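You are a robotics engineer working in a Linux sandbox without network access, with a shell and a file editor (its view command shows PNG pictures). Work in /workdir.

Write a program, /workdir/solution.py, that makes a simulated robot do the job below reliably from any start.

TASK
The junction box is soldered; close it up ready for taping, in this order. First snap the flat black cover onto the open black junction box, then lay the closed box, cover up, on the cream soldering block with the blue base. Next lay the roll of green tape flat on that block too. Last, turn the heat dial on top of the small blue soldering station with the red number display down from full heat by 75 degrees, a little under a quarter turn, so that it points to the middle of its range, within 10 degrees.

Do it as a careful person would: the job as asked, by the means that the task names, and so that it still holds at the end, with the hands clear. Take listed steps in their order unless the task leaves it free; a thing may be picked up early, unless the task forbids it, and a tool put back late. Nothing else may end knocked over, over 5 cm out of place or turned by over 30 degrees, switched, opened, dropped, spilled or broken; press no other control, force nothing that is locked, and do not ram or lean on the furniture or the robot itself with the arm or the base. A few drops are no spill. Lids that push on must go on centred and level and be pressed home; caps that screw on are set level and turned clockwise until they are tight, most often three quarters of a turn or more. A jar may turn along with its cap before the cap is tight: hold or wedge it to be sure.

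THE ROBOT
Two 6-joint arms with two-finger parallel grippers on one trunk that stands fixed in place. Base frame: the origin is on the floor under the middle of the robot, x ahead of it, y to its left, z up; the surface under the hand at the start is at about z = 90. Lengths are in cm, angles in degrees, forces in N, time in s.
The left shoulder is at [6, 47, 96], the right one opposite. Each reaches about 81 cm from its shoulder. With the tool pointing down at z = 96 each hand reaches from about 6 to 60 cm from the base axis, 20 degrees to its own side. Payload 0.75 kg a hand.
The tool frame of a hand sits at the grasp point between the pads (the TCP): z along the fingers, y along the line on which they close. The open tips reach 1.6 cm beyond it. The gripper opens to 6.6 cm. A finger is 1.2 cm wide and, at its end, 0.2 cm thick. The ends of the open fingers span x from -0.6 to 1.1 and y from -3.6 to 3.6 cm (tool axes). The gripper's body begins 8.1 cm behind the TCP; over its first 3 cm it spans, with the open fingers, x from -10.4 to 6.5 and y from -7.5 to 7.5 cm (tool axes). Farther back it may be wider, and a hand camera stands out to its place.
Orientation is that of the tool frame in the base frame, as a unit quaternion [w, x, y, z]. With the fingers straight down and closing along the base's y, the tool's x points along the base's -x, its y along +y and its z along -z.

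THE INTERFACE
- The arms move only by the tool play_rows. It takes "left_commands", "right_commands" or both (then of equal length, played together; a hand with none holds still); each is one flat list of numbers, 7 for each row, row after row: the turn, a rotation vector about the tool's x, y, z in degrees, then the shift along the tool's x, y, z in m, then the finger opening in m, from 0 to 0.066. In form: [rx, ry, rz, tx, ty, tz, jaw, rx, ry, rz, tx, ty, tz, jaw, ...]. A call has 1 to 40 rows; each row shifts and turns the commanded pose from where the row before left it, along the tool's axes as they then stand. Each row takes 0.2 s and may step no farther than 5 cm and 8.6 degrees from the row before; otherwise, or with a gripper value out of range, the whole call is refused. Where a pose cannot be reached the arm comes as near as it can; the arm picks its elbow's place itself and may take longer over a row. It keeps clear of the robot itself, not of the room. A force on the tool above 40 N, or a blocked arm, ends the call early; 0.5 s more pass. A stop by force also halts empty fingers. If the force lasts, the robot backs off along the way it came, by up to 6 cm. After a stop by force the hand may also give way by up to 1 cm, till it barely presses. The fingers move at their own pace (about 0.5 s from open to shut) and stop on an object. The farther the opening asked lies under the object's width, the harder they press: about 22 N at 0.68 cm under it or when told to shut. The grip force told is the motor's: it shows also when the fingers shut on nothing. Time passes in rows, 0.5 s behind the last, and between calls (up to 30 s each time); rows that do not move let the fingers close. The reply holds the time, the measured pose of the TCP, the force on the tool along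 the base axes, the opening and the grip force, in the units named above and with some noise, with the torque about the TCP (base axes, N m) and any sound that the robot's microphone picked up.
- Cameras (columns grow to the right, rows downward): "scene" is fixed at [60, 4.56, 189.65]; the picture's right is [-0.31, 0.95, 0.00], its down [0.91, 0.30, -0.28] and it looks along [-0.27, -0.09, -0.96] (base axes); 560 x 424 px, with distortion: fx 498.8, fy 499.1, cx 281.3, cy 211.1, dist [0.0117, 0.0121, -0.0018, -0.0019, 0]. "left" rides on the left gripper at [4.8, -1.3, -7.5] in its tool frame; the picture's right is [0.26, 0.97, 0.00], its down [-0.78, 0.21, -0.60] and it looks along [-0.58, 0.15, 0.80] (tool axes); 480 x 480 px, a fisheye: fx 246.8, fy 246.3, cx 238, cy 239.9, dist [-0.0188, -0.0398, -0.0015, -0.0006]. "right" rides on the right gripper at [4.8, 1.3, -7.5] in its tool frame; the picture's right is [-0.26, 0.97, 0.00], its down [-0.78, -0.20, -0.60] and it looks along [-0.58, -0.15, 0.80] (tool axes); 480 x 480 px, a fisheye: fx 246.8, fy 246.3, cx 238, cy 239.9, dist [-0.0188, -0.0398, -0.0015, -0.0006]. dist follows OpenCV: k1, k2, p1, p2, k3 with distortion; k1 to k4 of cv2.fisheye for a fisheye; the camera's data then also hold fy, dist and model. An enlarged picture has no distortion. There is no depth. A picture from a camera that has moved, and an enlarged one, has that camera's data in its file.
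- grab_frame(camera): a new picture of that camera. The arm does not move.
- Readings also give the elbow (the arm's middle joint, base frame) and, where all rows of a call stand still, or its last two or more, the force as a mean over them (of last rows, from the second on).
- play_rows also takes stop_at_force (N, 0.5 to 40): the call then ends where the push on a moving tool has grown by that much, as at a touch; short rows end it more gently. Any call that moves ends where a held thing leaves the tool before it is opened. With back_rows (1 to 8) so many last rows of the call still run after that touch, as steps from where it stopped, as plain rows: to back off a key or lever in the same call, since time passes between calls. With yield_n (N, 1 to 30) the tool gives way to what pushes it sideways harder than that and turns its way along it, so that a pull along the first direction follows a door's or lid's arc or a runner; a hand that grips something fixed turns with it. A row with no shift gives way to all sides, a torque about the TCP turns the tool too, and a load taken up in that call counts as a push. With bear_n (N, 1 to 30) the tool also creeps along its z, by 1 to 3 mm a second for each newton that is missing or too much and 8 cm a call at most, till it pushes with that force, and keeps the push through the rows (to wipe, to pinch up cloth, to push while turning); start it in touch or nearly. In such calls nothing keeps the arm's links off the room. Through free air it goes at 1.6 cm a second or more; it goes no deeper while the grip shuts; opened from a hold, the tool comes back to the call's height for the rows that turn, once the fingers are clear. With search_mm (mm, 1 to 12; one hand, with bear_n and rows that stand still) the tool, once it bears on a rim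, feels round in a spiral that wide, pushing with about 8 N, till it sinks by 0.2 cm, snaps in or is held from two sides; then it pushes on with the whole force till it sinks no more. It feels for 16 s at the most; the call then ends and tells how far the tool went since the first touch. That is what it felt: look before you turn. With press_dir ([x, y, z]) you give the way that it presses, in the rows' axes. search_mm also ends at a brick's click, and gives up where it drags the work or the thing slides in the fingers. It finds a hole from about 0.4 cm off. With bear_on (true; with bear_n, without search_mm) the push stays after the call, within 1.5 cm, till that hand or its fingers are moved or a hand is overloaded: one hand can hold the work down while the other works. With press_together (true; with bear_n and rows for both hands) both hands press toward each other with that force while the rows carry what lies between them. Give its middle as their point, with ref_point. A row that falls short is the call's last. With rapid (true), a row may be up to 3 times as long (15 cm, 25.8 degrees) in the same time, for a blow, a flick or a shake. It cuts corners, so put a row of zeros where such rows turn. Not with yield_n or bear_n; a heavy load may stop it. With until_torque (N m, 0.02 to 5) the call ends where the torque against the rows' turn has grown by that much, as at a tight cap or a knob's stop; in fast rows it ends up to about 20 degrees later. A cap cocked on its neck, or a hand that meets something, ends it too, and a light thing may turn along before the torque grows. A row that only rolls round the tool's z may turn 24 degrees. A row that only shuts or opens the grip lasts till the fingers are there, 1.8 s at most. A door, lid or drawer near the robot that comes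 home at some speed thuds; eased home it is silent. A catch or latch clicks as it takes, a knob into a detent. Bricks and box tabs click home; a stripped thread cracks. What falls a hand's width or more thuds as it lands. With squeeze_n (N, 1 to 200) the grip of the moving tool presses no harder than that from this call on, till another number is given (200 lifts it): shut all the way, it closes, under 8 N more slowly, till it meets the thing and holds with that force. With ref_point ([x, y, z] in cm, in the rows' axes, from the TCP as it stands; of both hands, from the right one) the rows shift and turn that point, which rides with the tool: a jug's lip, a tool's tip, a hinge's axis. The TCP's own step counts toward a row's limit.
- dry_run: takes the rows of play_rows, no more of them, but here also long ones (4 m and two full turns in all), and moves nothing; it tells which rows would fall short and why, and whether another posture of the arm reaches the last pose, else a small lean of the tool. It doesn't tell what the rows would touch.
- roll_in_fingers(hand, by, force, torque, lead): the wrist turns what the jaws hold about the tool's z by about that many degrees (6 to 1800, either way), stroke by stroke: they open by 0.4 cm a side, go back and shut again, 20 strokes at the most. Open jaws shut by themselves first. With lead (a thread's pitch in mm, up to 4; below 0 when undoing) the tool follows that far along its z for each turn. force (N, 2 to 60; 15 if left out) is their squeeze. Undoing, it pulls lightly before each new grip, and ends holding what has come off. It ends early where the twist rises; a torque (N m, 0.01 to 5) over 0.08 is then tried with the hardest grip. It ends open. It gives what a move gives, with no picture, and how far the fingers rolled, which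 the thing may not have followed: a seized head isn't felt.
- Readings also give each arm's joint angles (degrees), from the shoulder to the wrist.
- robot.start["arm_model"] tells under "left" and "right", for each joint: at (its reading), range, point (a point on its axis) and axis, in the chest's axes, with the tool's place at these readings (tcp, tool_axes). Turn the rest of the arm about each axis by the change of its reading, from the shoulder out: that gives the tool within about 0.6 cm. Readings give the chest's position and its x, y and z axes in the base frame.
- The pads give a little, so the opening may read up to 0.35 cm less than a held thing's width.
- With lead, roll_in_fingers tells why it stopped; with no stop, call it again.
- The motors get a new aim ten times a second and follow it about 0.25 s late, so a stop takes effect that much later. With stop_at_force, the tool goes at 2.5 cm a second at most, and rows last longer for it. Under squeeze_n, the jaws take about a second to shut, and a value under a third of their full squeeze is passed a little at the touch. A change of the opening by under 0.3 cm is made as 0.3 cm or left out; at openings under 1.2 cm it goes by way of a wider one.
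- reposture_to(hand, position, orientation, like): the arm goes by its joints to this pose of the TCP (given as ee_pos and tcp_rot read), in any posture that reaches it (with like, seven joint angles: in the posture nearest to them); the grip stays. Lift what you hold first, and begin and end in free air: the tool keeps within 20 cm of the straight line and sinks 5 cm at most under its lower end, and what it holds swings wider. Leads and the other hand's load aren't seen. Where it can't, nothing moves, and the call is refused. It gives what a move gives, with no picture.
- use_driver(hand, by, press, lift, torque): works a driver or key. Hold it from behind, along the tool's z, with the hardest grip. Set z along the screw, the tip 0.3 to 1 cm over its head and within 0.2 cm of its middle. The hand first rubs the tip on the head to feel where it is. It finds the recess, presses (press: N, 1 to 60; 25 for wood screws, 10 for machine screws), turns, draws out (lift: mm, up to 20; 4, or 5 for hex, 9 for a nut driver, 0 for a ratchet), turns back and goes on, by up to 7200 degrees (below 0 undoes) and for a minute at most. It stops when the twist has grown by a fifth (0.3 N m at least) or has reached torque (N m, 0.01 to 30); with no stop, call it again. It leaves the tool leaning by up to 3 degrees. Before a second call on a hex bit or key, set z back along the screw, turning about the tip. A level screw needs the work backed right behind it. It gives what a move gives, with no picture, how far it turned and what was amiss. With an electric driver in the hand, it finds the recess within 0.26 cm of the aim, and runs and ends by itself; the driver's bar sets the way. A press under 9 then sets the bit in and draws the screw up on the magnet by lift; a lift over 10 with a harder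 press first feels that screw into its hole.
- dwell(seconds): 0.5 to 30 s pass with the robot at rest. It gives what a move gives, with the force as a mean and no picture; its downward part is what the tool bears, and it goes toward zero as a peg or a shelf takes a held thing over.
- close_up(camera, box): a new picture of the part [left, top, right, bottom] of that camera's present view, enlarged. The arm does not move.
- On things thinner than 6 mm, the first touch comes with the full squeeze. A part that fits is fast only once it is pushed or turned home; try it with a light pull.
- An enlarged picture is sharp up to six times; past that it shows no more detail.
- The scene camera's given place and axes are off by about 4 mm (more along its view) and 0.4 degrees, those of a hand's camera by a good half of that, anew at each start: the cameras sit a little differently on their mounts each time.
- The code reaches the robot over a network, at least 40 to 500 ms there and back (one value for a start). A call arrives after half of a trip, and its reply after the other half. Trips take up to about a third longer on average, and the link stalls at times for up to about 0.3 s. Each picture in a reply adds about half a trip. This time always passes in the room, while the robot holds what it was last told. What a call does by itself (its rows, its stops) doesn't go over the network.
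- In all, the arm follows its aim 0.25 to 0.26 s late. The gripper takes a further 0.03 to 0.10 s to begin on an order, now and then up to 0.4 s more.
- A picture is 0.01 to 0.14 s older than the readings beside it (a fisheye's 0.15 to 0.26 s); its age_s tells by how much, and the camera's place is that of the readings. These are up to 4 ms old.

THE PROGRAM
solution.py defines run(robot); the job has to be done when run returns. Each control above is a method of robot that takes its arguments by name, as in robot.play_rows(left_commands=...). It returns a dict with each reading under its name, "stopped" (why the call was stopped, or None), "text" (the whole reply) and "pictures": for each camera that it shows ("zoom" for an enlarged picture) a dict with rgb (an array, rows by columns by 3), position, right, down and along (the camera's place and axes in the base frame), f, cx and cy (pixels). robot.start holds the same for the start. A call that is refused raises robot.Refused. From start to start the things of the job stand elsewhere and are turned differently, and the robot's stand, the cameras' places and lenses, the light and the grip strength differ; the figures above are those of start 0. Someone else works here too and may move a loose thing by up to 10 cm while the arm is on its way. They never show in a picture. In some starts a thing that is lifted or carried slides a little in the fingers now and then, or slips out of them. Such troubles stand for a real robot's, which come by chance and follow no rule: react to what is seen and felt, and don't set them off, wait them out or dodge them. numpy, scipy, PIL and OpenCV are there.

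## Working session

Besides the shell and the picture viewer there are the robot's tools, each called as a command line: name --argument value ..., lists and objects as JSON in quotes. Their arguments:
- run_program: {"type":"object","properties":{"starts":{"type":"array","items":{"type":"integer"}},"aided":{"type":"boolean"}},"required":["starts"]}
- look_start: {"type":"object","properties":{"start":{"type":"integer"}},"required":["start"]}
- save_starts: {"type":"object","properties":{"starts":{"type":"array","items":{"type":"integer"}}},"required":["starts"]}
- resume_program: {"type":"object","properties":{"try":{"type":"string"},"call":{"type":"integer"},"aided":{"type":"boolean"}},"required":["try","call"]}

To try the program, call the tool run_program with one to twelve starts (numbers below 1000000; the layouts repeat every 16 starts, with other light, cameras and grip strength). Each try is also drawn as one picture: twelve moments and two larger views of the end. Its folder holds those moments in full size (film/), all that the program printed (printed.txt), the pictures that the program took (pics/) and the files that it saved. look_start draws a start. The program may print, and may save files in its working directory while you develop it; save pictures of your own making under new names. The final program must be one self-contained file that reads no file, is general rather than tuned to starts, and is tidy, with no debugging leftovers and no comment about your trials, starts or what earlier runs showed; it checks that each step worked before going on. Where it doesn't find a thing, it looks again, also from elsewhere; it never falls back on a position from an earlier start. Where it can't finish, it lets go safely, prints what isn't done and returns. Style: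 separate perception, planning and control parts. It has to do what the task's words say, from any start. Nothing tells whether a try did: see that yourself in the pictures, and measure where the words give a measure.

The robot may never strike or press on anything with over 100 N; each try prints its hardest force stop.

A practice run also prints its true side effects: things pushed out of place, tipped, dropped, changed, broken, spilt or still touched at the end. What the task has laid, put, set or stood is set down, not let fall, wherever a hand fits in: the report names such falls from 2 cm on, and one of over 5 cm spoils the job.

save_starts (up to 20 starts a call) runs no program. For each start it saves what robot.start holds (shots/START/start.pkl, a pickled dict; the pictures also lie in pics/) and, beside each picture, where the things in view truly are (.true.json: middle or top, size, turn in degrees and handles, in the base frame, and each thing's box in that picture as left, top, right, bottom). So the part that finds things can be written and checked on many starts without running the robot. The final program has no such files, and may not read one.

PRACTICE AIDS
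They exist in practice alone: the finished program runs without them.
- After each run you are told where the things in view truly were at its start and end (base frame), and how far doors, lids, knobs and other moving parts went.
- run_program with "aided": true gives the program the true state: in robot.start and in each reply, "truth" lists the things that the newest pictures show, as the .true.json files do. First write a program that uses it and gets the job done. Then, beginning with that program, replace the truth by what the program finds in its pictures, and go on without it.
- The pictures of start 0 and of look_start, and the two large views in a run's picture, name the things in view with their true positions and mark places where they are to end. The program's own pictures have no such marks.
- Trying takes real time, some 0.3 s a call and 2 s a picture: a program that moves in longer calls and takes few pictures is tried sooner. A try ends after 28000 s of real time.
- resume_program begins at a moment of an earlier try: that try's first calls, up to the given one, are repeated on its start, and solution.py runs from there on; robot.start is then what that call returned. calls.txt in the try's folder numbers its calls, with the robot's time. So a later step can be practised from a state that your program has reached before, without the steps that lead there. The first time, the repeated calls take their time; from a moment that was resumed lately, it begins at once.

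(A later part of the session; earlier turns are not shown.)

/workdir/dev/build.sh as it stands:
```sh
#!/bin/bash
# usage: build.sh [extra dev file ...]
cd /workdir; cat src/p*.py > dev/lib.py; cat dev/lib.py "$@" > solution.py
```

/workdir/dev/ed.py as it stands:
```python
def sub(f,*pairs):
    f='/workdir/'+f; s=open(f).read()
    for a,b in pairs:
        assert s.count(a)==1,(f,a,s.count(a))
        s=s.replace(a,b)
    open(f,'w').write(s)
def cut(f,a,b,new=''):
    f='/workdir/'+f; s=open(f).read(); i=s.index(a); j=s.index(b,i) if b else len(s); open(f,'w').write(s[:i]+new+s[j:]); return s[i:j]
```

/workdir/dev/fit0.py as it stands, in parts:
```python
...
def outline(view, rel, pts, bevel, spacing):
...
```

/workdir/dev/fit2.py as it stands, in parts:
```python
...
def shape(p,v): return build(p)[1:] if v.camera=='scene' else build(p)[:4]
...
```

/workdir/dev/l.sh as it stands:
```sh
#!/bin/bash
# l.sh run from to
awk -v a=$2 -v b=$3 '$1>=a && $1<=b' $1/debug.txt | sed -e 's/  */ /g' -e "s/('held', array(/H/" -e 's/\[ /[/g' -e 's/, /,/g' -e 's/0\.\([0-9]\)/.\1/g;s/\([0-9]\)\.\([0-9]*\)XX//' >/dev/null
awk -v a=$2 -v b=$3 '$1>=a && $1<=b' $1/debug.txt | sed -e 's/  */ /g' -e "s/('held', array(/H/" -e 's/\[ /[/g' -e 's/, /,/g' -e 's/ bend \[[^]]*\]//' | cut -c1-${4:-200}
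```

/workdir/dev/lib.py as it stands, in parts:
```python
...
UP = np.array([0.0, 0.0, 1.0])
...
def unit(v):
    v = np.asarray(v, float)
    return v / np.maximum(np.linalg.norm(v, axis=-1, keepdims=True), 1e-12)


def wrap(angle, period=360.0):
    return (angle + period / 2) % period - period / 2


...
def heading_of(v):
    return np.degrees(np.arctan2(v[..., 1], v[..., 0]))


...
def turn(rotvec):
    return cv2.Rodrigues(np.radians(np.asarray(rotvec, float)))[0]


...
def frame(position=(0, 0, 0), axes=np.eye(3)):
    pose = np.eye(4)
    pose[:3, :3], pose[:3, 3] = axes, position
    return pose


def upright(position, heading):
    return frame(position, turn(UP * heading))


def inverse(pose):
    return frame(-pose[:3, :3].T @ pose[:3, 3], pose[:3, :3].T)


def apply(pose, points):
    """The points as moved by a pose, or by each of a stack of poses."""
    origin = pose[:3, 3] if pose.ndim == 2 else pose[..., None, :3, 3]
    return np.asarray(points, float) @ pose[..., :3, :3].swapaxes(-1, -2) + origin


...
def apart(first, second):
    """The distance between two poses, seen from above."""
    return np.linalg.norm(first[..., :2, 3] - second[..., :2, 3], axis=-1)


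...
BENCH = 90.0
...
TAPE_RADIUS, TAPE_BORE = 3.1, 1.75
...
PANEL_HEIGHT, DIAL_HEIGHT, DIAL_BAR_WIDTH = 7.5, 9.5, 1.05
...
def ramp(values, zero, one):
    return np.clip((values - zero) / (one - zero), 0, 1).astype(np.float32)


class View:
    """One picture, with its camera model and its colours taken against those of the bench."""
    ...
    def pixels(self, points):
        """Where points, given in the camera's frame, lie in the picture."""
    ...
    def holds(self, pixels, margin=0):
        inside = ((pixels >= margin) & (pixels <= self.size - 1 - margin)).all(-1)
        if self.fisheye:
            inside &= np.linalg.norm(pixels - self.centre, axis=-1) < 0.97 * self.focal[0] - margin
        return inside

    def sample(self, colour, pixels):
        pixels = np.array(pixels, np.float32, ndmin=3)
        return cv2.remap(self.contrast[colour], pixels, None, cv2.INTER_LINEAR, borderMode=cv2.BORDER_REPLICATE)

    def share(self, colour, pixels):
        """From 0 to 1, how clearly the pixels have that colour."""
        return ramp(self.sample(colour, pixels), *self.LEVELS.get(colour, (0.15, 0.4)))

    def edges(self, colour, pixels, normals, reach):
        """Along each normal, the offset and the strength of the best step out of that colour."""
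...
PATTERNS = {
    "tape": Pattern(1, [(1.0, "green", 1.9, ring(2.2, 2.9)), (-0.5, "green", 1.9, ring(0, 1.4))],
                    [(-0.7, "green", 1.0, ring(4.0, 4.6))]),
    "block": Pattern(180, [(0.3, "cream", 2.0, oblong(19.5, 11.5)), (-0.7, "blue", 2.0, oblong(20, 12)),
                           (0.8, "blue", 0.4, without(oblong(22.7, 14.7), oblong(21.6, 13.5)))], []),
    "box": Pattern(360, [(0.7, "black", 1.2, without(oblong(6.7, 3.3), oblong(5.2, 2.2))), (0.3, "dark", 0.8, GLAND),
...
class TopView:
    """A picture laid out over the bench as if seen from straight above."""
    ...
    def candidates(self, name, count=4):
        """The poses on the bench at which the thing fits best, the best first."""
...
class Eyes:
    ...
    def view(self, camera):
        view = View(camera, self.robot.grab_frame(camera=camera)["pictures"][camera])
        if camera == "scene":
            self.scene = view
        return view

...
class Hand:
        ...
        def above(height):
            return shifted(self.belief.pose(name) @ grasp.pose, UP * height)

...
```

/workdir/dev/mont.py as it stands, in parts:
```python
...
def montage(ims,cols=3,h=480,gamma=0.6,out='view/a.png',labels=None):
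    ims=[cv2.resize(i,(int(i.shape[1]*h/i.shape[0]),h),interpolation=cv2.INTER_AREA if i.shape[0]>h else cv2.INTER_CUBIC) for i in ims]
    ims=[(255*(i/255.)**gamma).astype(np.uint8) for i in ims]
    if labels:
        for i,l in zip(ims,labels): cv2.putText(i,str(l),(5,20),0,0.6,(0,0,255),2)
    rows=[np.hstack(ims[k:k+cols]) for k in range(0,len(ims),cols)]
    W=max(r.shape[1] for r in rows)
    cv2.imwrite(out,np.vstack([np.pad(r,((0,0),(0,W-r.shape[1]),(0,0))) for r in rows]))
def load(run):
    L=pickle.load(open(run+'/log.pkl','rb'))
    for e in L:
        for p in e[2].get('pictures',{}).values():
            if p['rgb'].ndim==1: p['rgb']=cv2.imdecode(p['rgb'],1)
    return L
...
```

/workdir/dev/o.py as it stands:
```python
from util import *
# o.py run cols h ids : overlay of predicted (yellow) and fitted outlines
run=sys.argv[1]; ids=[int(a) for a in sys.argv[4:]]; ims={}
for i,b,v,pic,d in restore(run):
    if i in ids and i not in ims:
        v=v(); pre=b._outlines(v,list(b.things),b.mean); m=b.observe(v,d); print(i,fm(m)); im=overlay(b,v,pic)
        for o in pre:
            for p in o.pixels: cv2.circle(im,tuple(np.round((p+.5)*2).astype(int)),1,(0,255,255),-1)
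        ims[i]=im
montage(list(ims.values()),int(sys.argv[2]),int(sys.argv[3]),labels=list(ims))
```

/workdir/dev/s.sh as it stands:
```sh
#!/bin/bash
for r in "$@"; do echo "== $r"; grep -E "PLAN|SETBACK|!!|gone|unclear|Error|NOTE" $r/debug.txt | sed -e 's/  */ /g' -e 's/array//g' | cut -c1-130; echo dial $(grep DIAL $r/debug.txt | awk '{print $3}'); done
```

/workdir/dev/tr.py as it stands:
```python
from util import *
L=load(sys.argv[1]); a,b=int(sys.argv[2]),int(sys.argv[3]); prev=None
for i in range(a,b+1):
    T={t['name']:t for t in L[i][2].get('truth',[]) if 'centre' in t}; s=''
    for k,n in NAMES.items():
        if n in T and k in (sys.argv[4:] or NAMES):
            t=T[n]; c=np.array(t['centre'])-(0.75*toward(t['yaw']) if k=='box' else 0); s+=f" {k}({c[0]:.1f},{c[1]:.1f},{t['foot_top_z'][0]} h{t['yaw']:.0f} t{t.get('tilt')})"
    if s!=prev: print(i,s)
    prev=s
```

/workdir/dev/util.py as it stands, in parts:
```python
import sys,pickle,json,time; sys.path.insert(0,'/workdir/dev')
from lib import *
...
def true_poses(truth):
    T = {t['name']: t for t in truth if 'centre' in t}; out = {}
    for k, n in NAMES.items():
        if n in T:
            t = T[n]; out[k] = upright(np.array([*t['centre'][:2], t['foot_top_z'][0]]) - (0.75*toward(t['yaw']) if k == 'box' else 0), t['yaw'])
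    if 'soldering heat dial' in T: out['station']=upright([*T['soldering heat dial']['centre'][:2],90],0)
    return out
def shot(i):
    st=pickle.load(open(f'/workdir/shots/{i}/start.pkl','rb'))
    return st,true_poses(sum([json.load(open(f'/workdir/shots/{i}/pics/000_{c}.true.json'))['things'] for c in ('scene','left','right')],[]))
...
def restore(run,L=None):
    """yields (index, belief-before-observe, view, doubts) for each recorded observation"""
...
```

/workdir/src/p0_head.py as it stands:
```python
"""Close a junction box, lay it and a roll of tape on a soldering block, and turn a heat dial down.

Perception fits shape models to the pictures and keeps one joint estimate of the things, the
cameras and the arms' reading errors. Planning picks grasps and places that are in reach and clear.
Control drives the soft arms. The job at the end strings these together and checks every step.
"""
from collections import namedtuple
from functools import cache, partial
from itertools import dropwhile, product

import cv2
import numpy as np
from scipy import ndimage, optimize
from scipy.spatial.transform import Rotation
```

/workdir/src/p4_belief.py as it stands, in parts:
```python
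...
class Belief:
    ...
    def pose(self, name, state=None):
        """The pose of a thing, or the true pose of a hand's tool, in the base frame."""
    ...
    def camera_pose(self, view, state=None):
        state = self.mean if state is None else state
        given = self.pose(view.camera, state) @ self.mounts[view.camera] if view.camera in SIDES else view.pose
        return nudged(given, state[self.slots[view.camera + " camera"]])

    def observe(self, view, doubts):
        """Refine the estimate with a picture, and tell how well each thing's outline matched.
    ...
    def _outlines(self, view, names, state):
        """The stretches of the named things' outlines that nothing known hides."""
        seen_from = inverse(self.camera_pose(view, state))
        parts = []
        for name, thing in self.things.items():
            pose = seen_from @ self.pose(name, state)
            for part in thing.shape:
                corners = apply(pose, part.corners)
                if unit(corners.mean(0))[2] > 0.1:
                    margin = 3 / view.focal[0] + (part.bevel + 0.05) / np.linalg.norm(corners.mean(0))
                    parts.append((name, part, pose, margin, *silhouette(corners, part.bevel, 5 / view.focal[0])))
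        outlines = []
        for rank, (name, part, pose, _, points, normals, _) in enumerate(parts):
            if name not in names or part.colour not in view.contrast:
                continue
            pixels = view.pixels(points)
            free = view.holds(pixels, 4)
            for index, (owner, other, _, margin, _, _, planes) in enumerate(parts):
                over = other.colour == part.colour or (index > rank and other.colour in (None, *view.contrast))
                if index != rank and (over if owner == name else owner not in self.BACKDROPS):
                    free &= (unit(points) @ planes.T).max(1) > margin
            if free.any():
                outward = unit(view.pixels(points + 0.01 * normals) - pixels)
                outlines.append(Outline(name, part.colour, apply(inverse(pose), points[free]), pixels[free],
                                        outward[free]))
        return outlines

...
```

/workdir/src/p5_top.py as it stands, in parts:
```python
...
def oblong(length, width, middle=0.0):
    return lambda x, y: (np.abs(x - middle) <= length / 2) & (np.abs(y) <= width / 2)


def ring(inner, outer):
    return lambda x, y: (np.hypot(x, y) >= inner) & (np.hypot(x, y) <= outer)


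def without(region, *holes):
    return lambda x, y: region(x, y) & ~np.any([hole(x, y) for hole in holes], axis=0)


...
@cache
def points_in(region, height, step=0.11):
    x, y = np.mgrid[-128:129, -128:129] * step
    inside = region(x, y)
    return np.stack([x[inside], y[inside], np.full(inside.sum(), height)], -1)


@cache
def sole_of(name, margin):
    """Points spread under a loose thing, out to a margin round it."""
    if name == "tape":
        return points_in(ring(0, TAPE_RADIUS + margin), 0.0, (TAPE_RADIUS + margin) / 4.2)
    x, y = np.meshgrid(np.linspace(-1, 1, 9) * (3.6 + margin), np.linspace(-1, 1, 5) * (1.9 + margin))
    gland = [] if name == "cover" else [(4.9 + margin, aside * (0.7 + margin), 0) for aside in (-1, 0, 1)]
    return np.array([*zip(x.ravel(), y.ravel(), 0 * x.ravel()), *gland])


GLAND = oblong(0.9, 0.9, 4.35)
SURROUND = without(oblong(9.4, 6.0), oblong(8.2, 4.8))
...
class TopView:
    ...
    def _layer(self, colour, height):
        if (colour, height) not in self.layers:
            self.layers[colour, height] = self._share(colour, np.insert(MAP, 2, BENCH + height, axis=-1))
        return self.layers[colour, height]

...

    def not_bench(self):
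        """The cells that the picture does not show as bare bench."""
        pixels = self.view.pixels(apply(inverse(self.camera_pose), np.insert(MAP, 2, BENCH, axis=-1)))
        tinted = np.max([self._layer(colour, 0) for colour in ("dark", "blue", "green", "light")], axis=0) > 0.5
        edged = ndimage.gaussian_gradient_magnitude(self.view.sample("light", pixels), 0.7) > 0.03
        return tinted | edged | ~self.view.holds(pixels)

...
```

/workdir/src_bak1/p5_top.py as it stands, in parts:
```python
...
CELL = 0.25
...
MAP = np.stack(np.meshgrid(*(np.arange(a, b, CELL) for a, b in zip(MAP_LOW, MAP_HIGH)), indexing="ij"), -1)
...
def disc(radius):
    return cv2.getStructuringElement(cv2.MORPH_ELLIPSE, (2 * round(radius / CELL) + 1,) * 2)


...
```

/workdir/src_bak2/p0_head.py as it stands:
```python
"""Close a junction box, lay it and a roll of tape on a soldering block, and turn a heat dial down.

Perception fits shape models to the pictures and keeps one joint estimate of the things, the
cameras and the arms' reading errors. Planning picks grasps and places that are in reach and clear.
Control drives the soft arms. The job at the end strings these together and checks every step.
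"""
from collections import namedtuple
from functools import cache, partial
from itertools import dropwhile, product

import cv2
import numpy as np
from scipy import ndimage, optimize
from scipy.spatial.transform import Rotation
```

View /workdir/view/a.png

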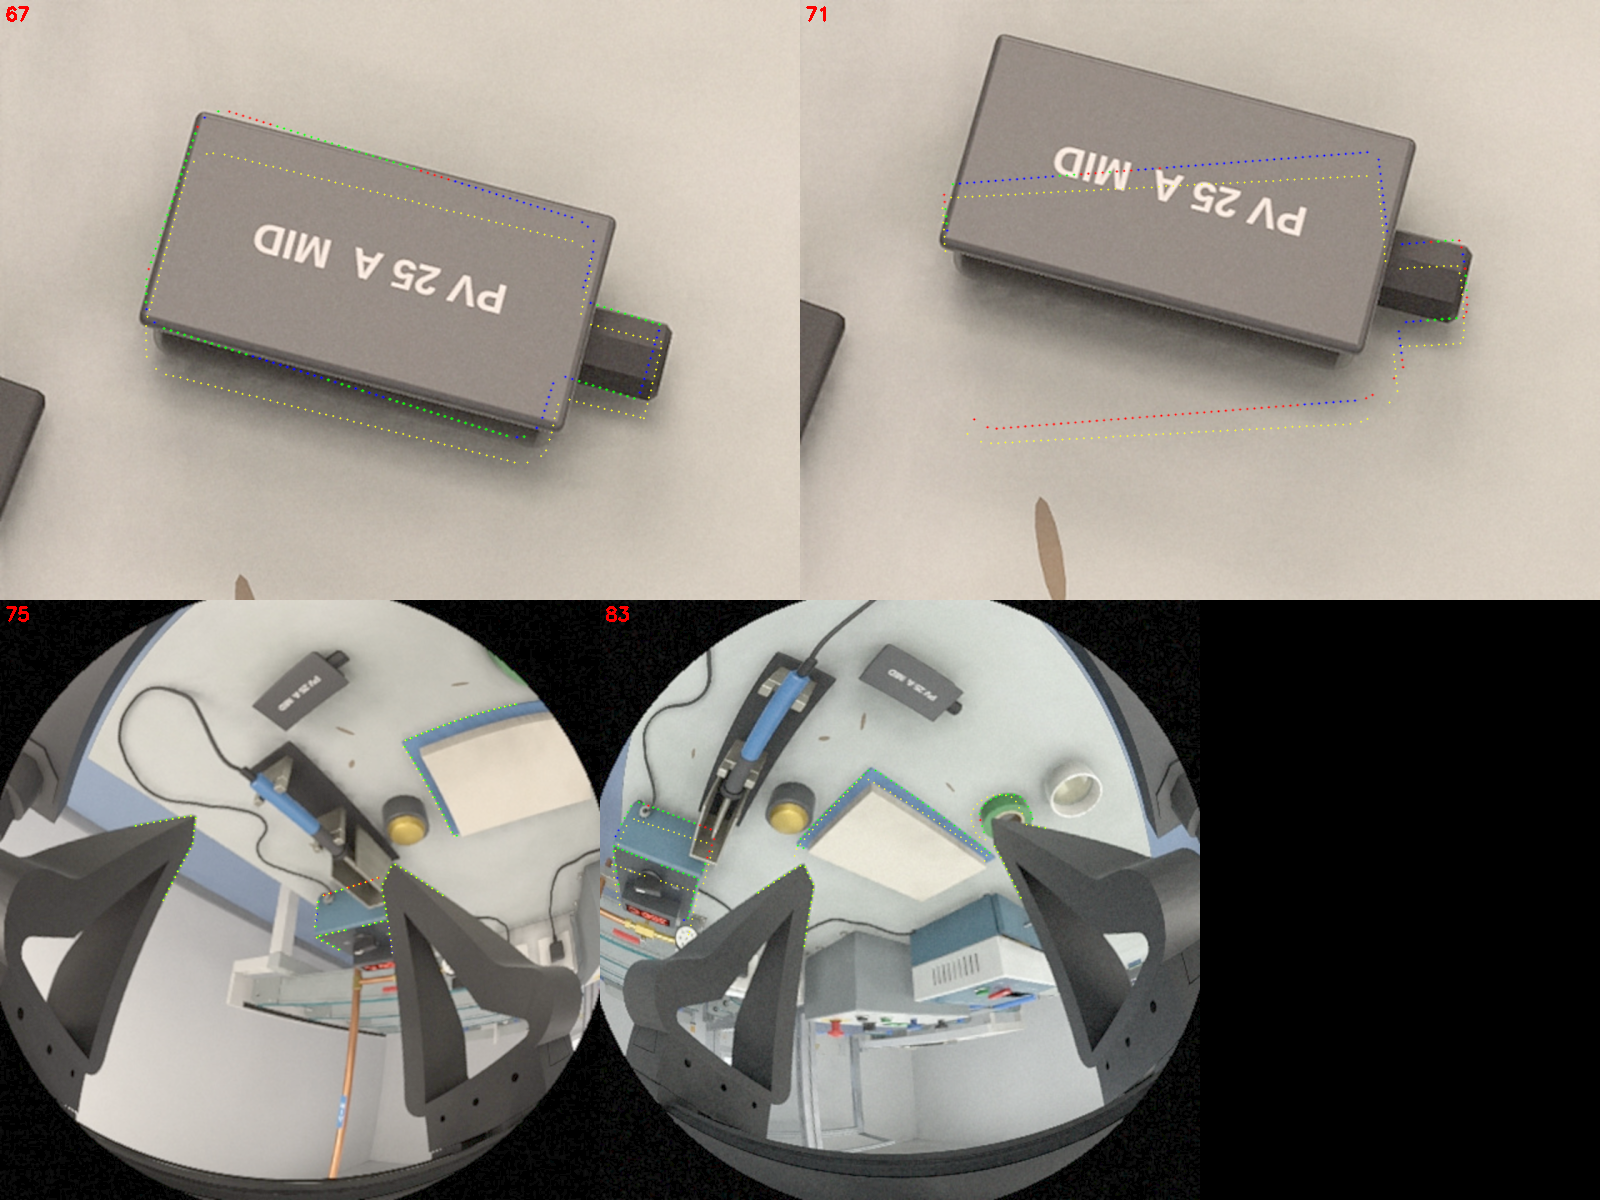

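```bash
cd /workdir && grep -E "closed box there|PLAN" runs/022_start22/debug.txt | head -8 | cut -c1-150; n=$(grep -E "closed box there" runs/022_start22/debug.txt | sed -n 2p | awk '{print $1}'); dev/l.sh runs/022_start22 $n $((n+24)) 150 | grep -v " mv"; python3 dev/o.py runs/022_start22 2 500 $n $((n+7)) $((n+8)) $((n+9))
```

```text
13 PLAN cover cost 2.9 left lean 26 x 1 open 5.2 to (36.16,0.83,91.37 h93 t0)
43  verify closed box there 1.00 (36.30,0.58,90.00 h94 t0)
43 PLAN closed box cost 0.8 left lean 26 x 0 open 5.2 to (54.03,10.64,92.00 h133 t0)
188  verify closed box there 1.00 (68.26,-19.44,97.51 h-0 t0)
188 PLAN closed box cost 28.3 right lean 47 x -2 open 4.5 to (53.14,8.92,91.97 h43 t0)
212 PLAN closed box cost 29.0 right lean 47 x -2 open 5.2 to (53.13,8.90,91.97 h43 t0)
233 PLAN closed box cost 30.9 right lean 47 x -2 open 5.2 to (53.13,8.94,91.97 h43 t0)
255 PLAN closed box cost 32.9 right lean 47 x -2 open 5.2 to (53.12,8.97,91.97 h43 t0)
188 see scene ['closed box'] station:48/0/0 closed box:73/1/73 chi 1 
188 verify closed box there 1.00 (68.26,-19.44,97.51 h-0 t0)
188 PLAN closed box cost 28.3 right lean 47 x -2 open 4.5 to (53.14,8.92,91.97 h43 t0)
190 see right ['closed box'] rightF:42/1/2 station:38/1/2 closed box:22/0/10 chi 39 [-0.14 0.27 0.07 -0.23 0.41 -1.16] 
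192 see right ['closed box'] rightF:34/2/9 station:72/14/13 closed box:20/12/25 chi 9 [0. 0. 0. 0. 0. 0.] 
192 see right ['closed box'] rightF:33/2/4 station:79/11/12 closed box:31/1/24 chi 15 [0. -0.14 -0.11 -0.12 -0.17 0.27] 
198 see right [] rightF:18/1/15 station:107/7/13 closed box:23/5/24 chi 12 [0.09 -0.04 0.08 -0.14 -0.08 0.59] 
199 grip 0.0 0.0
199 SETBACK the fingers shut to 0.0 cm,which does not fit the closed box
200 grip 4.55 4.53
204 see scene ['block'] block:197/0/0 tape:55/0/0 chi 1 
204 verify block there 1.07 (54.33,13.86,89.98 h88 t0)
205 see scene ['station'] station:96/0/0 closed box:5/4/49 chi 0 
205 verify station there 0.96 (68.19,-15.24,90.03 h-0 t0)
207 see scene ['tape'] block:31/0/0 tape:147/0/4 chi 0 
207 verify tape there 1.00 (41.34,18.72,90.02 h1 t0)
208 see scene ['closed box'] station:55/0/0 closed box:69/1/71 chi 13 
208 verify closed box unclear 0.97 (67.79,-18.93,97.51 h1 t0)
209 see scene ['closed box'] block:9/0/0 closed box:54/24/29 chi 0 
209 verify closed box unclear 0.94 (44.25,-6.50,90.00 h0 t0)
210 see scene ['closed box'] closed box:18/66/82 chi 0 
210 verify closed box gone 0.94 (38.50,-0.50,90.00 h114 t0)
211 see scene ['closed box'] block:58/0/0 closed box:52/102/24 chi 3 
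211 verify closed box gone 0.25 (61.10,7.72,91.32 h-90 t41)
212 see scene ['closed box'] station:57/0/0 closed box:31/10/99 chi 3 
212 verify closed box unclear 0.90 (67.78,-19.34,98.53 h0 t34)
212 PLAN closed box cost 29.0 right lean 47 x -2 open 5.2 to (53.13,8.90,91.97 h43 t0)
188 station:48/0 closed box:73/1
```

View /workdir/view/a.png

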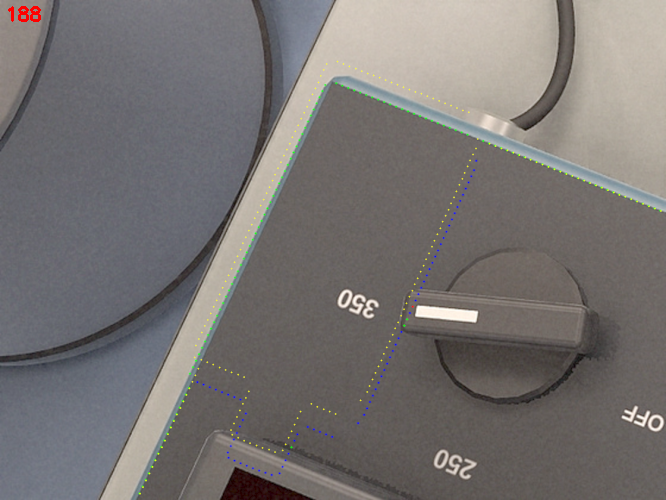

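```bash
cd /workdir && cat dev/mont.py | head -30; cat > dev/mkbench.py <<'EOF'
from util import *
import glob
# collects pictures with true poses: scene pictures, zooms at verified poses, lookout pictures
out=[]
for run in sorted(glob.glob('runs/019_*')+glob.glob('runs/02[0-2]_*')):
    L=load(run); snap=next((i for i,e in enumerate(L) if e[2].get('heard')=='snap'),1e9); n=0
    for i,e in enumerate(L):
        if e[0]=='grab_frame' and e[1]['camera']=='scene' and n<4:
            T=true_poses(e[2]['truth']); n+=1
            if i>snap: T['closed box']=T.pop('box'); T.pop('cover',None)
            out.append((f'{run[5:]}:{i}',e[2]['pictures']['scene'],T))
for s in range(28,80):
    st,T=shot(s); out.append((f'shot{s}',st['pictures']['scene'],{k:v for k,v in T.items()}))
pickle.dump(out,open('dev/bench.pkl','wb')); print(len(out))
EOF
python3 dev/mkbench.py; cat > dev/b1.py <<'EOF'
from util import *
from multiprocessing import Pool
cv2.setNumThreads(1)
B=pickle.load(open('dev/bench.pkl','rb')); names=sys.argv[1].split(','); step=int(sys.argv[2])
def f(k):
    tag,pic,T=B[k]; v=View('scene',pic); top=TopView(v,v.pose); R=[]
    for n in names:
        if n in T and not tag.startswith('shot'):
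            C=list(top.candidates(n)); per=min(PATTERNS[n].period,180)
            ok=[j for j,c in enumerate(C) if apart(c,T[n])<2.2 and abs(wrap(heading_of(c[:3,0])-heading_of(T[n][:3,0]),per))<7]
            S=getattr(top,'last_scores',[0]*9)
            R.append((n,tag,ok[0] if ok else -1,S[ok[0]] if ok else 0,max([s for j,s in enumerate(S) if j not in ok],default=0)))
    return R
R=sum(Pool(2).map(f,range(0,len(B),step)),[])
for n in names:
    r=[x for x in R if x[0]==n]; print(n,len(r),'ranks',np.bincount([x[2]+1 for x in r]),'true',np.percentile([x[3] for x in r],(0,10,50)),'false',np.percentile([x[4] for x in r],(50,90,100)),[(x[1],x[2]) for x in r if x[2]][:8])
EOF
time python3 dev/b1.py "box,cover,closed box" 1
```

```text
import pickle,cv2,numpy as np,sys
def montage(ims,cols=3,h=480,gamma=0.6,out='view/a.png',labels=None):
    ims=[cv2.resize(i,(int(i.shape[1]*h/i.shape[0]),h),interpolation=cv2.INTER_AREA if i.shape[0]>h else cv2.INTER_CUBIC) for i in ims]
    ims=[(255*(i/255.)**gamma).astype(np.uint8) for i in ims]
    if labels:
        for i,l in zip(ims,labels): cv2.putText(i,str(l),(5,20),0,0.6,(0,0,255),2)
    rows=[np.hstack(ims[k:k+cols]) for k in range(0,len(ims),cols)]
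    W=max(r.shape[1] for r in rows)
    cv2.imwrite(out,np.vstack([np.pad(r,((0,0),(0,W-r.shape[1]),(0,0))) for r in rows]))
def load(run):
    L=pickle.load(open(run+'/log.pkl','rb'))
    for e in L:
        for p in e[2].get('pictures',{}).values():
            if p['rgb'].ndim==1: p['rgb']=cv2.imdecode(p['rgb'],1)
    return L
def pic_of(e): return list(e[2]['pictures'].values())[0]
if __name__=='__main__':
    L=load(sys.argv[1])
    ids=[int(x) for x in sys.argv[4:]]
    montage([pic_of(L[i])['rgb'][:,:,::-1] for i in ids],int(sys.argv[2]),int(sys.argv[3]),labels=ids)
164
box 60 ranks [ 0 60] true [0. 0. 0.] false [0. 0. 0.] []
cover 10 ranks [ 0 10] true [0. 0. 0.] false [0. 0. 0.] []
closed box 52 ranks [ 2 48  2] true [0. 0. 0.] false [0. 0. 0.] [('022_start22:38', -1), ('022_start22:41', -1), ('022_start23:39', 1), ('022_start23:42', 1)]
real	3m58.516s
user	4m29.692s
sys	0m3.036s
```

```bash
cd /workdir && cat > /tmp/e2.py <<'EOF'
import sys; sys.path.insert(0,'/workdir/dev')
from ed import *
cut('src/p5_top.py','GLAND = oblong','    def not_bench','''def outline(length, width, height, weight):
    """The pattern of an oblong's four edges."""
    return [(0.6 * weight, "edge along", height, lambda x, y: oblong(length - 0.6, 0.24)(x, np.abs(y) - width / 2)),
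            (0.4 * weight, "edge across", height, lambda x, y: oblong(0.24, width - 0.6, length / 2)(np.abs(x), y))]


def cover_face(height):
    """The pattern of the cover: a plain dark oblong with a line of white print."""
    plain = without(oblong(6.2, 2.8), oblong(5.6, 1.7))
    return [(0.2, "dark", height, plain), (-0.5, "edge", height, plain), (0.35, "print", height, oblong(4.2, 0.3)),
            *outline(7.3, 3.9, height, 0.45)]


GLAND = [(0.15, "dark", 0.8, oblong(0.9, 0.9, 4.35)), (-0.1, "dark", 0.8, oblong(0.9, 0.9, -4.35))]
PANEL = without(oblong(13.8, 12.8, 3.5), oblong(4.5, 10, 6.5))

# How each thing looks from above: the period of its heading, and its features. Each of these is given as
# weight, kind, height and region. A perfect fit scores about 1.
Pattern = namedtuple("Pattern", "period features")
PATTERNS = {
    "tape": Pattern(1, [(1.0, "green", 1.9, ring(2.2, 2.9)), (-0.5, "green", 1.9, ring(0, 1.4)),
                        (-0.5, "green", 1.0, ring(4.0, 4.6))]),
    "block": Pattern(180, [(0.3, "cream", 2.0, oblong(19.5, 11.5)), (-0.7, "blue", 2.0, oblong(20, 12)),
                           (0.8, "blue", 0.4, without(oblong(22.7, 14.7), oblong(21.6, 13.5)))]),
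    "box": Pattern(360, [(0.45, "black", 1.2, without(oblong(6.7, 3.3), oblong(5.2, 2.2))),
                         (-0.6, "black", 0.4, terminals), *outline(7.0, 3.6, 1.2, 0.45), *GLAND]),
    "cover": Pattern(180, cover_face(0.7)),
    "closed box": Pattern(360, cover_face(2.07) + GLAND),
    "station": Pattern(360, [(0.7, "dark", PANEL_HEIGHT, PANEL), (-0.4, "blue", PANEL_HEIGHT, PANEL),
                             (0.6, "red", 10.3, oblong(2.6, 7.6, 6.5)),
                             (-0.3, "dark", PANEL_HEIGHT, without(oblong(18, 17, 3.5), oblong(15.5, 14.5, 3.5)))]),
}


class TopView:
    """A picture laid out over the bench as if seen from straight above."""

    def __init__(self, view, camera_pose):
        self.view, self.camera_pose = view, camera_pose

    def _pixels(self, grid, height, pose=frame(UP * BENCH)):
        return self.view.pixels(apply(inverse(self.camera_pose) @ pose, np.insert(grid, 2, height, axis=-1)))

    def _feature(self, kind, pixels):
        """A function of a thing's heading that tells, from 0 to 1, how clearly each cell of a grid shows
        that kind of feature."""
        seen, light = self.view.holds(pixels), cv2.GaussianBlur(self.view.sample("light", pixels), (0, 0), 0.7)
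        slope = np.stack(np.gradient(light, CELL), -1) * seen[..., None]
        if kind in ("edge along", "edge across"):
            def edge(heading):
                axes = turn(UP * (heading + 90 * (kind == "edge along")))[:2, :2].astype(np.float32)
                return ramp(np.abs(slope @ axes) @ np.float32([1, -1]), 0.05, 0.25)
            return edge
        if kind == "edge":
            shares = ramp(np.linalg.norm(slope, axis=-1), 0.1, 0.3)
        elif kind == "print":
            shares = ramp(cv2.morphologyEx(light, cv2.MORPH_TOPHAT, disc(0.75)), 0.02, 0.08) * seen
        else:
            shares = np.where(seen, self.view.share(kind, pixels), np.float32(0.3))
        return lambda heading: shares

    def likeness(self, name, pose):
        grid = np.moveaxis(np.mgrid[-56:57, -56:57], 0, -1) * CELL
        return sum(weight * self._feature(kind, self._pixels(grid, height, pose))(0)[region(*grid.T).T].mean()
                   for weight, kind, height, region in PATTERNS[name].features)

    def candidates(self, name, count=4):
        """The poses on the bench at which the thing fits best, the best first."""
        period, features = PATTERNS[name]
        maps = [self._feature(kind, self._pixels(MAP, height)) for _, kind, height, _ in features]
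        best, headings = np.full(MAP.shape[:2], -np.inf), np.zeros(MAP.shape[:2])
        for heading in range(0, period, 6):
            scores = 0
            for shares, (weight, _, _, region) in zip(maps, features):
                offsets = np.rint(points_in(region, 0) @ turn(UP * heading).T / CELL).astype(int)
                half = np.abs(offsets).max()
                kernel = np.zeros((2 * half + 1,) * 2, np.float32)
                np.add.at(kernel, tuple(offsets.T[:2] + half), weight / len(offsets))
                scores = scores + cv2.filter2D(shares(heading), -1, kernel)
            headings, best = np.where(scores > best, heading, headings), np.maximum(scores, best)
        self.last_scores = []  # DEV
        for _ in range(count):
            cell = np.unravel_index(np.argmax(best), best.shape)
            if best[cell] < 0.4:
                return
            self.last_scores.append(best[cell])  # DEV
            yield upright((*MAP[cell], BENCH), headings[cell])
            best[np.linalg.norm(MAP - MAP[cell], axis=-1) < 2.0] = -np.inf

''')
sub('src/p5_top.py',
('''        pixels = self.view.pixels(apply(inverse(self.camera_pose), np.insert(MAP, 2, BENCH, axis=-1)))
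        tinted = np.max([self._layer(colour, 0) for colour in ("dark", "blue", "green", "light")], axis=0) > 0.5
''','''        pixels = self._pixels(MAP, 0)
        tinted = np.max([self.view.share(colour, pixels) for colour in ("dark", "blue", "green", "light")], 0) > 0.5
'''))
sub('dev/mkbench.py',("            if i>snap:","            if n==1: T['cover']=T['station']@upright((-36,19,0),-90)\n            if i>snap:"),
("st,T=shot(s); out","st,T=shot(s); T['cover']=T['station']@upright((-36,19,0),-90); out"),
("e[1]['camera']=='scene' and n<4:","e[1]['camera']=='scene' and n<3 and (i<8 or L[i-1][0]=='play_rows') and i>last+5:\n            last=i"),
("; n=0\n","; n=0; last=-9\n"))
EOF
python3 /tmp/e2.py && dev/build.sh dev/rec.py && python3 dev/mkbench.py && time OMP_NUM_THREADS=1 OPENBLAS_NUM_THREADS=1 python3 dev/b1.py "box,cover,closed box" 1
```

```text
136
box 30 ranks [ 0 30] true [0.88 0.96 1.  ] false [0.69 0.76 0.82] []
cover 29 ranks [ 0 29] true [0.91 0.93 0.97] false [0.62 0.64 0.66] []
closed box 54 ranks [ 0 54] true [0.93 1.   1.05] false [0.69 0.72 0.77] []
real	5m28.969s
user	6m16.420s
sys	0m4.570s
```

```bash
cd /workdir && cat > /tmp/p.py <<'EOF'
import sys; sys.path.insert(0,'/workdir/dev')
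from util import *
import cProfile,pstats
cv2.setNumThreads(1)
B=pickle.load(open('dev/bench.pkl','rb')); tag,pic,T=B[0]; v=View('scene',pic); top=TopView(v,v.pose)
cProfile.run("list(top.candidates('box'))",'/tmp/prof'); pstats.Stats('/tmp/prof').sort_stats('tottime').print_stats(5)
EOF
python3 /tmp/p.py | grep -v "^$" | cut -c1-120; top -bn1 | head -12 | tail -6
```

```text
Thu Dec 24 06:23:28 2026    /tmp/prof
         7001 function calls in 5.923 seconds
   Ordered by: internal time
   List reduced from 106 to 5 due to restriction <5>
   ncalls  tottime  percall  cumtime  percall filename:lineno(function)
      360    4.781    0.013    4.781    0.013 {filter2D}
        5    0.361    0.072    5.922    1.184 /workdir/dev/lib.py:753(candidates)
      120    0.172    0.001    0.236    0.002 /workdir/dev/lib.py:736(edge)
        6    0.082    0.014    0.107    0.018 /workdir/dev/lib.py:311(pixels)
        6    0.061    0.010    0.061    0.010 /workdir/dev/lib.py:71(apply)
  PID USER      PR  NI    VIRT    RES    SHR S  %CPU  %MEM     TIME+ COMMAND
  441 root      20   0   20068  14400   5556 S   4.9   0.4   1:43.24 python3.13
  662 root      20   0       0      0      0 I   4.9   0.0   0:50.03 kdamond.0
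 5501 agent     20   0    8484   5608   3348 R   4.9   0.1   0:00.01 top
    1 root      10 -10   65768  13476  10076 S   0.0   0.3   0:50.68 process_a+
    2 root      20   0       0      0      0 S   0.0   0.0   0:00.00 kthreadd
```

```bash
cd /workdir && cat > /tmp/e3.py <<'EOF'
import sys; sys.path.insert(0,'/workdir/dev')
from ed import *
sub('src/p5_top.py',
('''                offsets = np.rint(points_in(region, 0) @ turn(UP * heading).T / CELL).astype(int)
                half = np.abs(offsets).max()
                kernel = np.zeros((2 * half + 1,) * 2, np.float32)
                np.add.at(kernel, tuple(offsets.T[:2] + half), weight / len(offsets))
                scores = scores + cv2.filter2D(shares(heading), -1, kernel)
''','''                offsets = np.rint(samples_of(region) @ turn(UP * heading).T / CELL).astype(int) + self.REACH
                windows = sliding_window_view(np.pad(shares(heading), self.REACH), best.shape)
                scores = scores + weight / len(offsets) * sum(windows[x, y] for x, y, _ in offsets)
'''),
('''    def __init__(self, view, camera_pose):
        self.view,''','''    REACH = 56  # cells from the middle of the largest pattern to its rim

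    def __init__(self, view, camera_pose):
        self.view,'''),
("np.moveaxis(np.mgrid[-56:57, -56:57], 0, -1) * CELL","np.moveaxis(np.mgrid[-self.REACH:self.REACH, -self.REACH:self.REACH], 0, -1) * CELL"),
('''@cache
def points_in(region, height, step=0.11):
    x, y = np.mgrid[-128:129, -128:129] * step
    inside = region(x, y)
    return np.stack([x[inside], y[inside], np.full(inside.sum(), height)], -1)
''','''def points_in(region, step):
    x, y = np.mgrid[-128:129, -128:129] * step
    return np.stack([x, y, 0 * x], -1)[region(x, y)]


@cache
def samples_of(region, count=48):
    """Points spread evenly over the region."""
    points = points_in(region, 0.11)
    return points[(np.arange(count) * 0.618034 % 1 * len(points)).astype(int)]
'''),
("ring(0, TAPE_RADIUS + margin), 0.0, (","ring(0, TAPE_RADIUS + margin), ("))
sub('src/p0_head.py',("import numpy as np\n","import numpy as np\nfrom numpy.lib.stride_tricks import sliding_window_view\n"))
sub('dev/b1.py',(" and not tag.startswith('shot')",""))
EOF
python3 /tmp/e3.py && dev/build.sh dev/rec.py && python3 /tmp/p.py | grep -v "^$" | cut -c1-120 | sed -n 2,8p; time OMP_NUM_THREADS=1 OPENBLAS_NUM_THREADS=1 python3 dev/b1.py "box,cover,closed box,tape,block,station" 1
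```

```text
         42623 function calls in 2.834 seconds
   Ordered by: internal time
   List reduced from 127 to 5 due to restriction <5>
   ncalls  tottime  percall  cumtime  percall filename:lineno(function)
      360    1.554    0.004    1.667    0.005 {built-in method builtins.sum}
        5    0.298    0.060    2.833    0.567 /workdir/dev/lib.py:761(candidates)
      120    0.127    0.001    0.189    0.002 /workdir/dev/lib.py:744(edge)multiprocessing.pool.RemoteTraceback: 
"""
Traceback (most recent call last):
  File "/workdir/dev/b1.py", line 9, in f
    C=list(top.candidates(n)); per=min(PATTERNS[n].period,180)
  File "/workdir/dev/lib.py", line 771, in candidates
    scores = scores + weight / len(offsets) * sum(windows[x, y] for x, y, _ in offsets)
                                              ~~~^^^^^^^^^^^^^^^^^^^^^^^^^^^^^^^^^^^^^^
  File "/workdir/dev/lib.py", line 771, in <genexpr>
    scores = scores + weight / len(offsets) * sum(windows[x, y] for x, y, _ in offsets)
                                                  ~~~~~~~^^^^^^
IndexError: index 113 is out of bounds for axis 0 with size 113
"""

The above exception was the direct cause of the following exception:

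Traceback (most recent call last):
  File "/workdir/dev/b1.py", line 14, in <module>
    R=sum(Pool(2).map(f,range(0,len(B),step)),[])
          ~~~~~~~~~~~^^^^^^^^^^^^^^^^^^^^^^^^
IndexError: index 113 is out of bounds for axis 0 with size 113

real	0m20.903s
user	0m20.492s
sys	0m0.924s
```

```bash
cd /workdir && sed -i 's/REACH = 56/REACH = 64/' src/p5_top.py && dev/build.sh dev/rec.py && time OMP_NUM_THREADS=1 OPENBLAS_NUM_THREADS=1 python3 dev/b1.py "box,cover,closed box,tape,block,station" 2
```

```text
box 40 ranks [ 1 39] true [0.   0.89 1.  ] false [0.7  0.74 0.8 ] [('shot74', -1)]
cover 40 ranks [ 1 39] true [0.   0.91 0.95] false [0.63 0.67 0.7 ] [('shot44', -1)]
closed box 28 ranks [ 0 28] true [0.99 1.   1.06] false [0.7  0.75 0.77] []
tape 68 ranks [ 0 68] true [0.9  0.93 0.97] false [0. 0. 0.] []
block 26 ranks [ 0 26] true [0.83 0.89 1.01] false [0.68 0.71 0.73] []
station 68 ranks [ 0 68] true [0.94 1.04 1.12] false [0.99 1.02 1.06] []
real	2m39.480s
user	3m36.710s
sys	0m6.090s
```

```bash
cd /workdir && cat > /tmp/e4.py <<'EOF'
import sys; sys.path.insert(0,'/workdir/dev')
from ed import *
sub('src/p4_belief.py',
('''                    margin = 3 / view.focal[0] + (part.bevel + 0.05) / np.linalg.norm(corners.mean(0))
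                    parts.append((name, part, pose, margin,''','''                    margin = (part.bevel + 0.03) / np.linalg.norm(corners.mean(0))
                    parts.append((name, part, pose, margin,'''),
('''                    free &= (unit(points) @ planes.T).max(1) > margin
''','''                    blur = 0 if owner == name and other.colour == part.colour else 3 / view.focal[0]
                    free &= (unit(points) @ planes.T).max(1) > margin + blur
'''))
EOF
python3 /tmp/e4.py; dev/build.sh dev/rec.py; cat > /tmp/q.py <<'EOF'
import sys; sys.path.insert(0,'/workdir/dev')
from util import *
B=pickle.load(open('dev/bench.pkl','rb'))
for tag,pic,T in B:
    for t,n in (('shot74','box'),('shot44','cover')):
        if tag==t:
            v=View('scene',pic); top=TopView(v,v.pose); print(T[n][:2,3],heading_of(T[n][:3,0]),[(c[:2,3],round(heading_of(c[:3,0]))) for c in top.candidates(n,2)],top.last_scores)
EOF
python3 /tmp/q.py; cat > dev/b2.py <<'EOF'
from util import *
import glob,re
from multiprocessing import Pool
cv2.setNumThreads(1)
def f(run):
    V={(int(m[1]),m[2]):m[3] for m in re.finditer(r"(\d+) +verify (.*) (there|gone|unclear)",open(run+'/debug.txt').read())}; R=[]; seen={}
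    for i,b,v,pic,d in restore(run):
        n=next(iter(d),None)
        if (i,n) in V and seen.get((n,V[i,n]),0)<(1 if n in('block','station') else 2 if V[i,n]=='there' else 20):
            seen[n,V[i,n]]=seen.get((n,V[i,n]),0)+1
            v=v(); m=b.observe(v,d)[n]; R.append((n,V[i,n],f'{run[14:]}:{i}',TopView(v,b.camera_pose(v)).likeness(n,b.pose(n)),m))
    return R
R=sum(Pool(2).map(f,sys.argv[1:]),[])
for n in PATTERNS:
    r=sorted([x for x in R if x[0]==n and x[1]=='there'],key=lambda x:x[3]); print(n,len(r),'median %.2f'%r[len(r)//2][3],[(x[2],round(float(x[3]),2),tuple(x[4])) for x in r[:3]])
    r=sorted([x for x in R if x[0]==n and x[1]!='there'],key=lambda x:-x[3]); print('   others',[(x[2],round(float(x[3]),2),tuple(x[4])) for x in r[:9]])
EOF
time OMP_NUM_THREADS=1 OPENBLAS_NUM_THREADS=1 python3 dev/b2.py runs/02[12]_*
```

```text
[32.  4.] -90.0 [(array([ 77.5, -10. ]), 0), (array([74.5, 52.5]), 90)] [np.float64(0.6280720233917236), np.float64(0.6243158578872681)]
[35.2  -8.16] 20.0 [(array([37.5,  0. ]), -90), (array([ 86.25, -19.5 ]), -90)] [np.float64(0.7996008396148682), np.float64(0.667011022567749)]
tape 40 median 1.00 [('0:11', 1.0, (144, 2, 0)), ('0:44', 1.0, (144, 1, 1)), ('1:11', 1.0, (156, 2, 2))]
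   others [('25:77', 0.0, (0, 133, 0))]
block 20 median 1.10 [('16:8', 0.98, (151, 0, 0)), ('12:8', 0.99, (163, 0, 0)), ('9:8', 1.03, (202, 0, 0))]
   others []
box 21 median 0.99 [('12:12', 0.87, (187, 1, 1)), ('18:12', 0.9, (134, 0, 5)), ('13:12', 0.91, (151, 0, 9))]
   others [('22:181', 0.63, (50, 10, 89)), ('22:152', 0.63, (49, 11, 89)), ('22:123', 0.62, (48, 9, 89)), ('22:65', 0.54, (50, 8, 90)), ('22:67', 0.53, (101, 14, 71)), ('22:182', 0.53, (100, 15, 71)), ('22:154', 0.53, (98, 16, 72)), ('22:94', 0.51, (47, 9, 92)), ('22:95', 0.49, (89, 14, 83))]
cover 21 median 0.97 [('12:13', 0.85, (169, 0, 0)), ('16:13', 0.86, (158, 0, 0)), ('23:13', 0.86, (144, 0, 0))]
   others []
closed box 40 median 1.07 [('22:188', 0.21, (73, 1, 80)), ('3:47', 0.89, (132, 0, 5)), ('0:45', 0.9, (148, 0, 2))]
   others [('22:83', 1.07, (43, 0, 0)), ('22:112', 1.07, (42, 0, 0)), ('22:75', 1.05, (32, 0, 0)), ('22:75', 1.05, (32, 0, 0)), ('22:104', 1.05, (31, 0, 1)), ('22:104', 1.05, (31, 0, 1)), ('22:77', 0.37, (11, 3, 4)), ('22:114', 0.28, (4, 1, 0)), ('22:79', 0.27, (21, 12, 0))]
station 20 median 1.07 [('22:9', 0.86, (111, 0, 0)), ('12:9', 1.02, (181, 0, 0)), ('16:9', 1.03, (176, 0, 0))]
   others []
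real	1m53.119s
user	1m53.999s
sys	0m16.509s
```

```bash
cd /workdir && cat > /tmp/q.py <<'EOF'
import sys; sys.path.insert(0,'/workdir/dev')
from util import *
montage([shot(s)[0]['pictures']['scene']['rgb'][140:320,190:430,::-1] for s in (44,74)],2,360,labels=[44,74])
EOF
python3 /tmp/q.py; dev/s.sh runs/022_start18 | head; n=$(grep -m1 "passed its limit" runs/022_start18/debug.txt | awk '{print $1}'); dev/l.sh runs/022_start18 $((n-6)) $((n+14)) 130 | grep -v verify;  python3 dev/tr.py runs/022_start18 $((n-6)) $((n+10)) box cover
```

```text
== runs/022_start18
13 PLAN cover cost 2.8 right lean 18 x 0 open 5.2 to (38.24,-0.50,91.37 h13 t0)
43 !! snap None
53 PLAN closed box cost 2.7 left lean 40 x 0 open 5.2 to (55.82,8.08,92.00 h-56 t0)
77 PLAN tape cost 1.6 left lean 26 x -2 open 2.5 to (58.03,16.59,92.00 h19 t0)
98 !! None stopped in row 1 (left hand): the force on the tool passed its limit at 40 N (the readings are from after the stop); th
98 SETBACK the left arm stopped: stopped in row 1 (left hand): the force on the tool passed its limit at 40 N (the readings are fr
109 PLAN dial right 40 54
124 !! click None
dial -75.2 -75.2 -73.4 -38.3 -21.2 -4.5 0.0 0.0
92 see left ['tape'] leftF:7/0/0 block:52/0/0 tape:57/0/0 closed box:18/0/0 chi 15 [-0.03 0.38 0.4 0.11 0.22 -0.07] H[-0.15,-0.29,
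93 mv l [56.42 14.9 95.22] err [-0.21 -0.06 -0.68] F [24.1,-13.6,1.3] 1.43
94 mv l [56.42 14.9 95.22] err [-0.21 -0.11 -0.4 ] F [21.7,-13.4,1.6] 1.43
95 mv l [56.42 14.9 95.22] err [-0.1 0.07 -0.11] F [5.7,-3.6,-7.5] 1.43
96 mv l [56.42 14.9 94.32] err [0.03 0.01 0.06] F [-1.1,-1.6,19.0] 1.43
97 mv l [56.42 14.9 94.02] err [0.04 -0.01 0.36] F [-6.6,4.9,18.3] 1.43
98 !! None stopped in row 1 (left hand): the force on the tool passed its limit at 40 N (the readings are from after the stop); th
98 SETBACK the left arm stopped: stopped in row 1 (left hand): the force on the tool passed its limit at 40 N (the readings are fr
99 grip 3.1 3.11
100 mv l [56.39 14.8 96.96] err [0.21 -0.04 0.75] F [0.9,-0.3,-8.7] 3.11
101 mv l [21.84 39.96 117.57] err [-0.22 0.64 0.81] F [7.9,-4.8,9.2] 6.59
103 see scene ['block'] block:251/0/0 tape:68/0/0 closed box:20/0/0 chi 1 
104 see scene ['station'] station:208/0/0 chi 0 
106 see scene ['tape'] block:77/0/0 tape:133/1/1 closed box:55/0/0 chi 11 
107 see scene ['closed box'] block:68/0/0 tape:46/0/0 closed box:109/0/1 chi 1 
108 see scene ['station'] station:221/0/0 chi 0 
108 DIAL -75.2 true [75.0]
109 see scene ['station'] station:221/0/0 chi 0 
109 DIAL -75.2 true [75.0]
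109 PLAN dial right 40 54
110 mv r [59.72 -27.26 106.06] err [0.12 -0.1 -0.34] F [3.2,0.3,6.6] 6.57
111 see right ['station'] rightF:35/0/11 block:7/13/0 station:94/7/12 tape:10/0/0 closed box:6/0/0 chi 10 [-0.01 0.11 -0.28 1.26 0
112 mv r [66.03 -22.15 103.06] err [-0.01 0.01 -0.13] F [-21.0,-6.2,-3.8] 0.0
92  box(56.0,7.5,92.0 h-56 t0) cover(56.0,7.6,93.4 h124 t0)
96  box(56.1,7.5,91.9 h-56 t0) cover(56.0,7.6,93.3 h124 t0)
98  box(56.1,7.5,91.9 h-56 t0) cover(56.0,7.6,93.4 h124 t0)
99  box(56.1,7.5,92.0 h-56 t0) cover(56.1,7.6,93.4 h124 t0)
101  box(56.1,7.5,92.0 h-56 t0)
```

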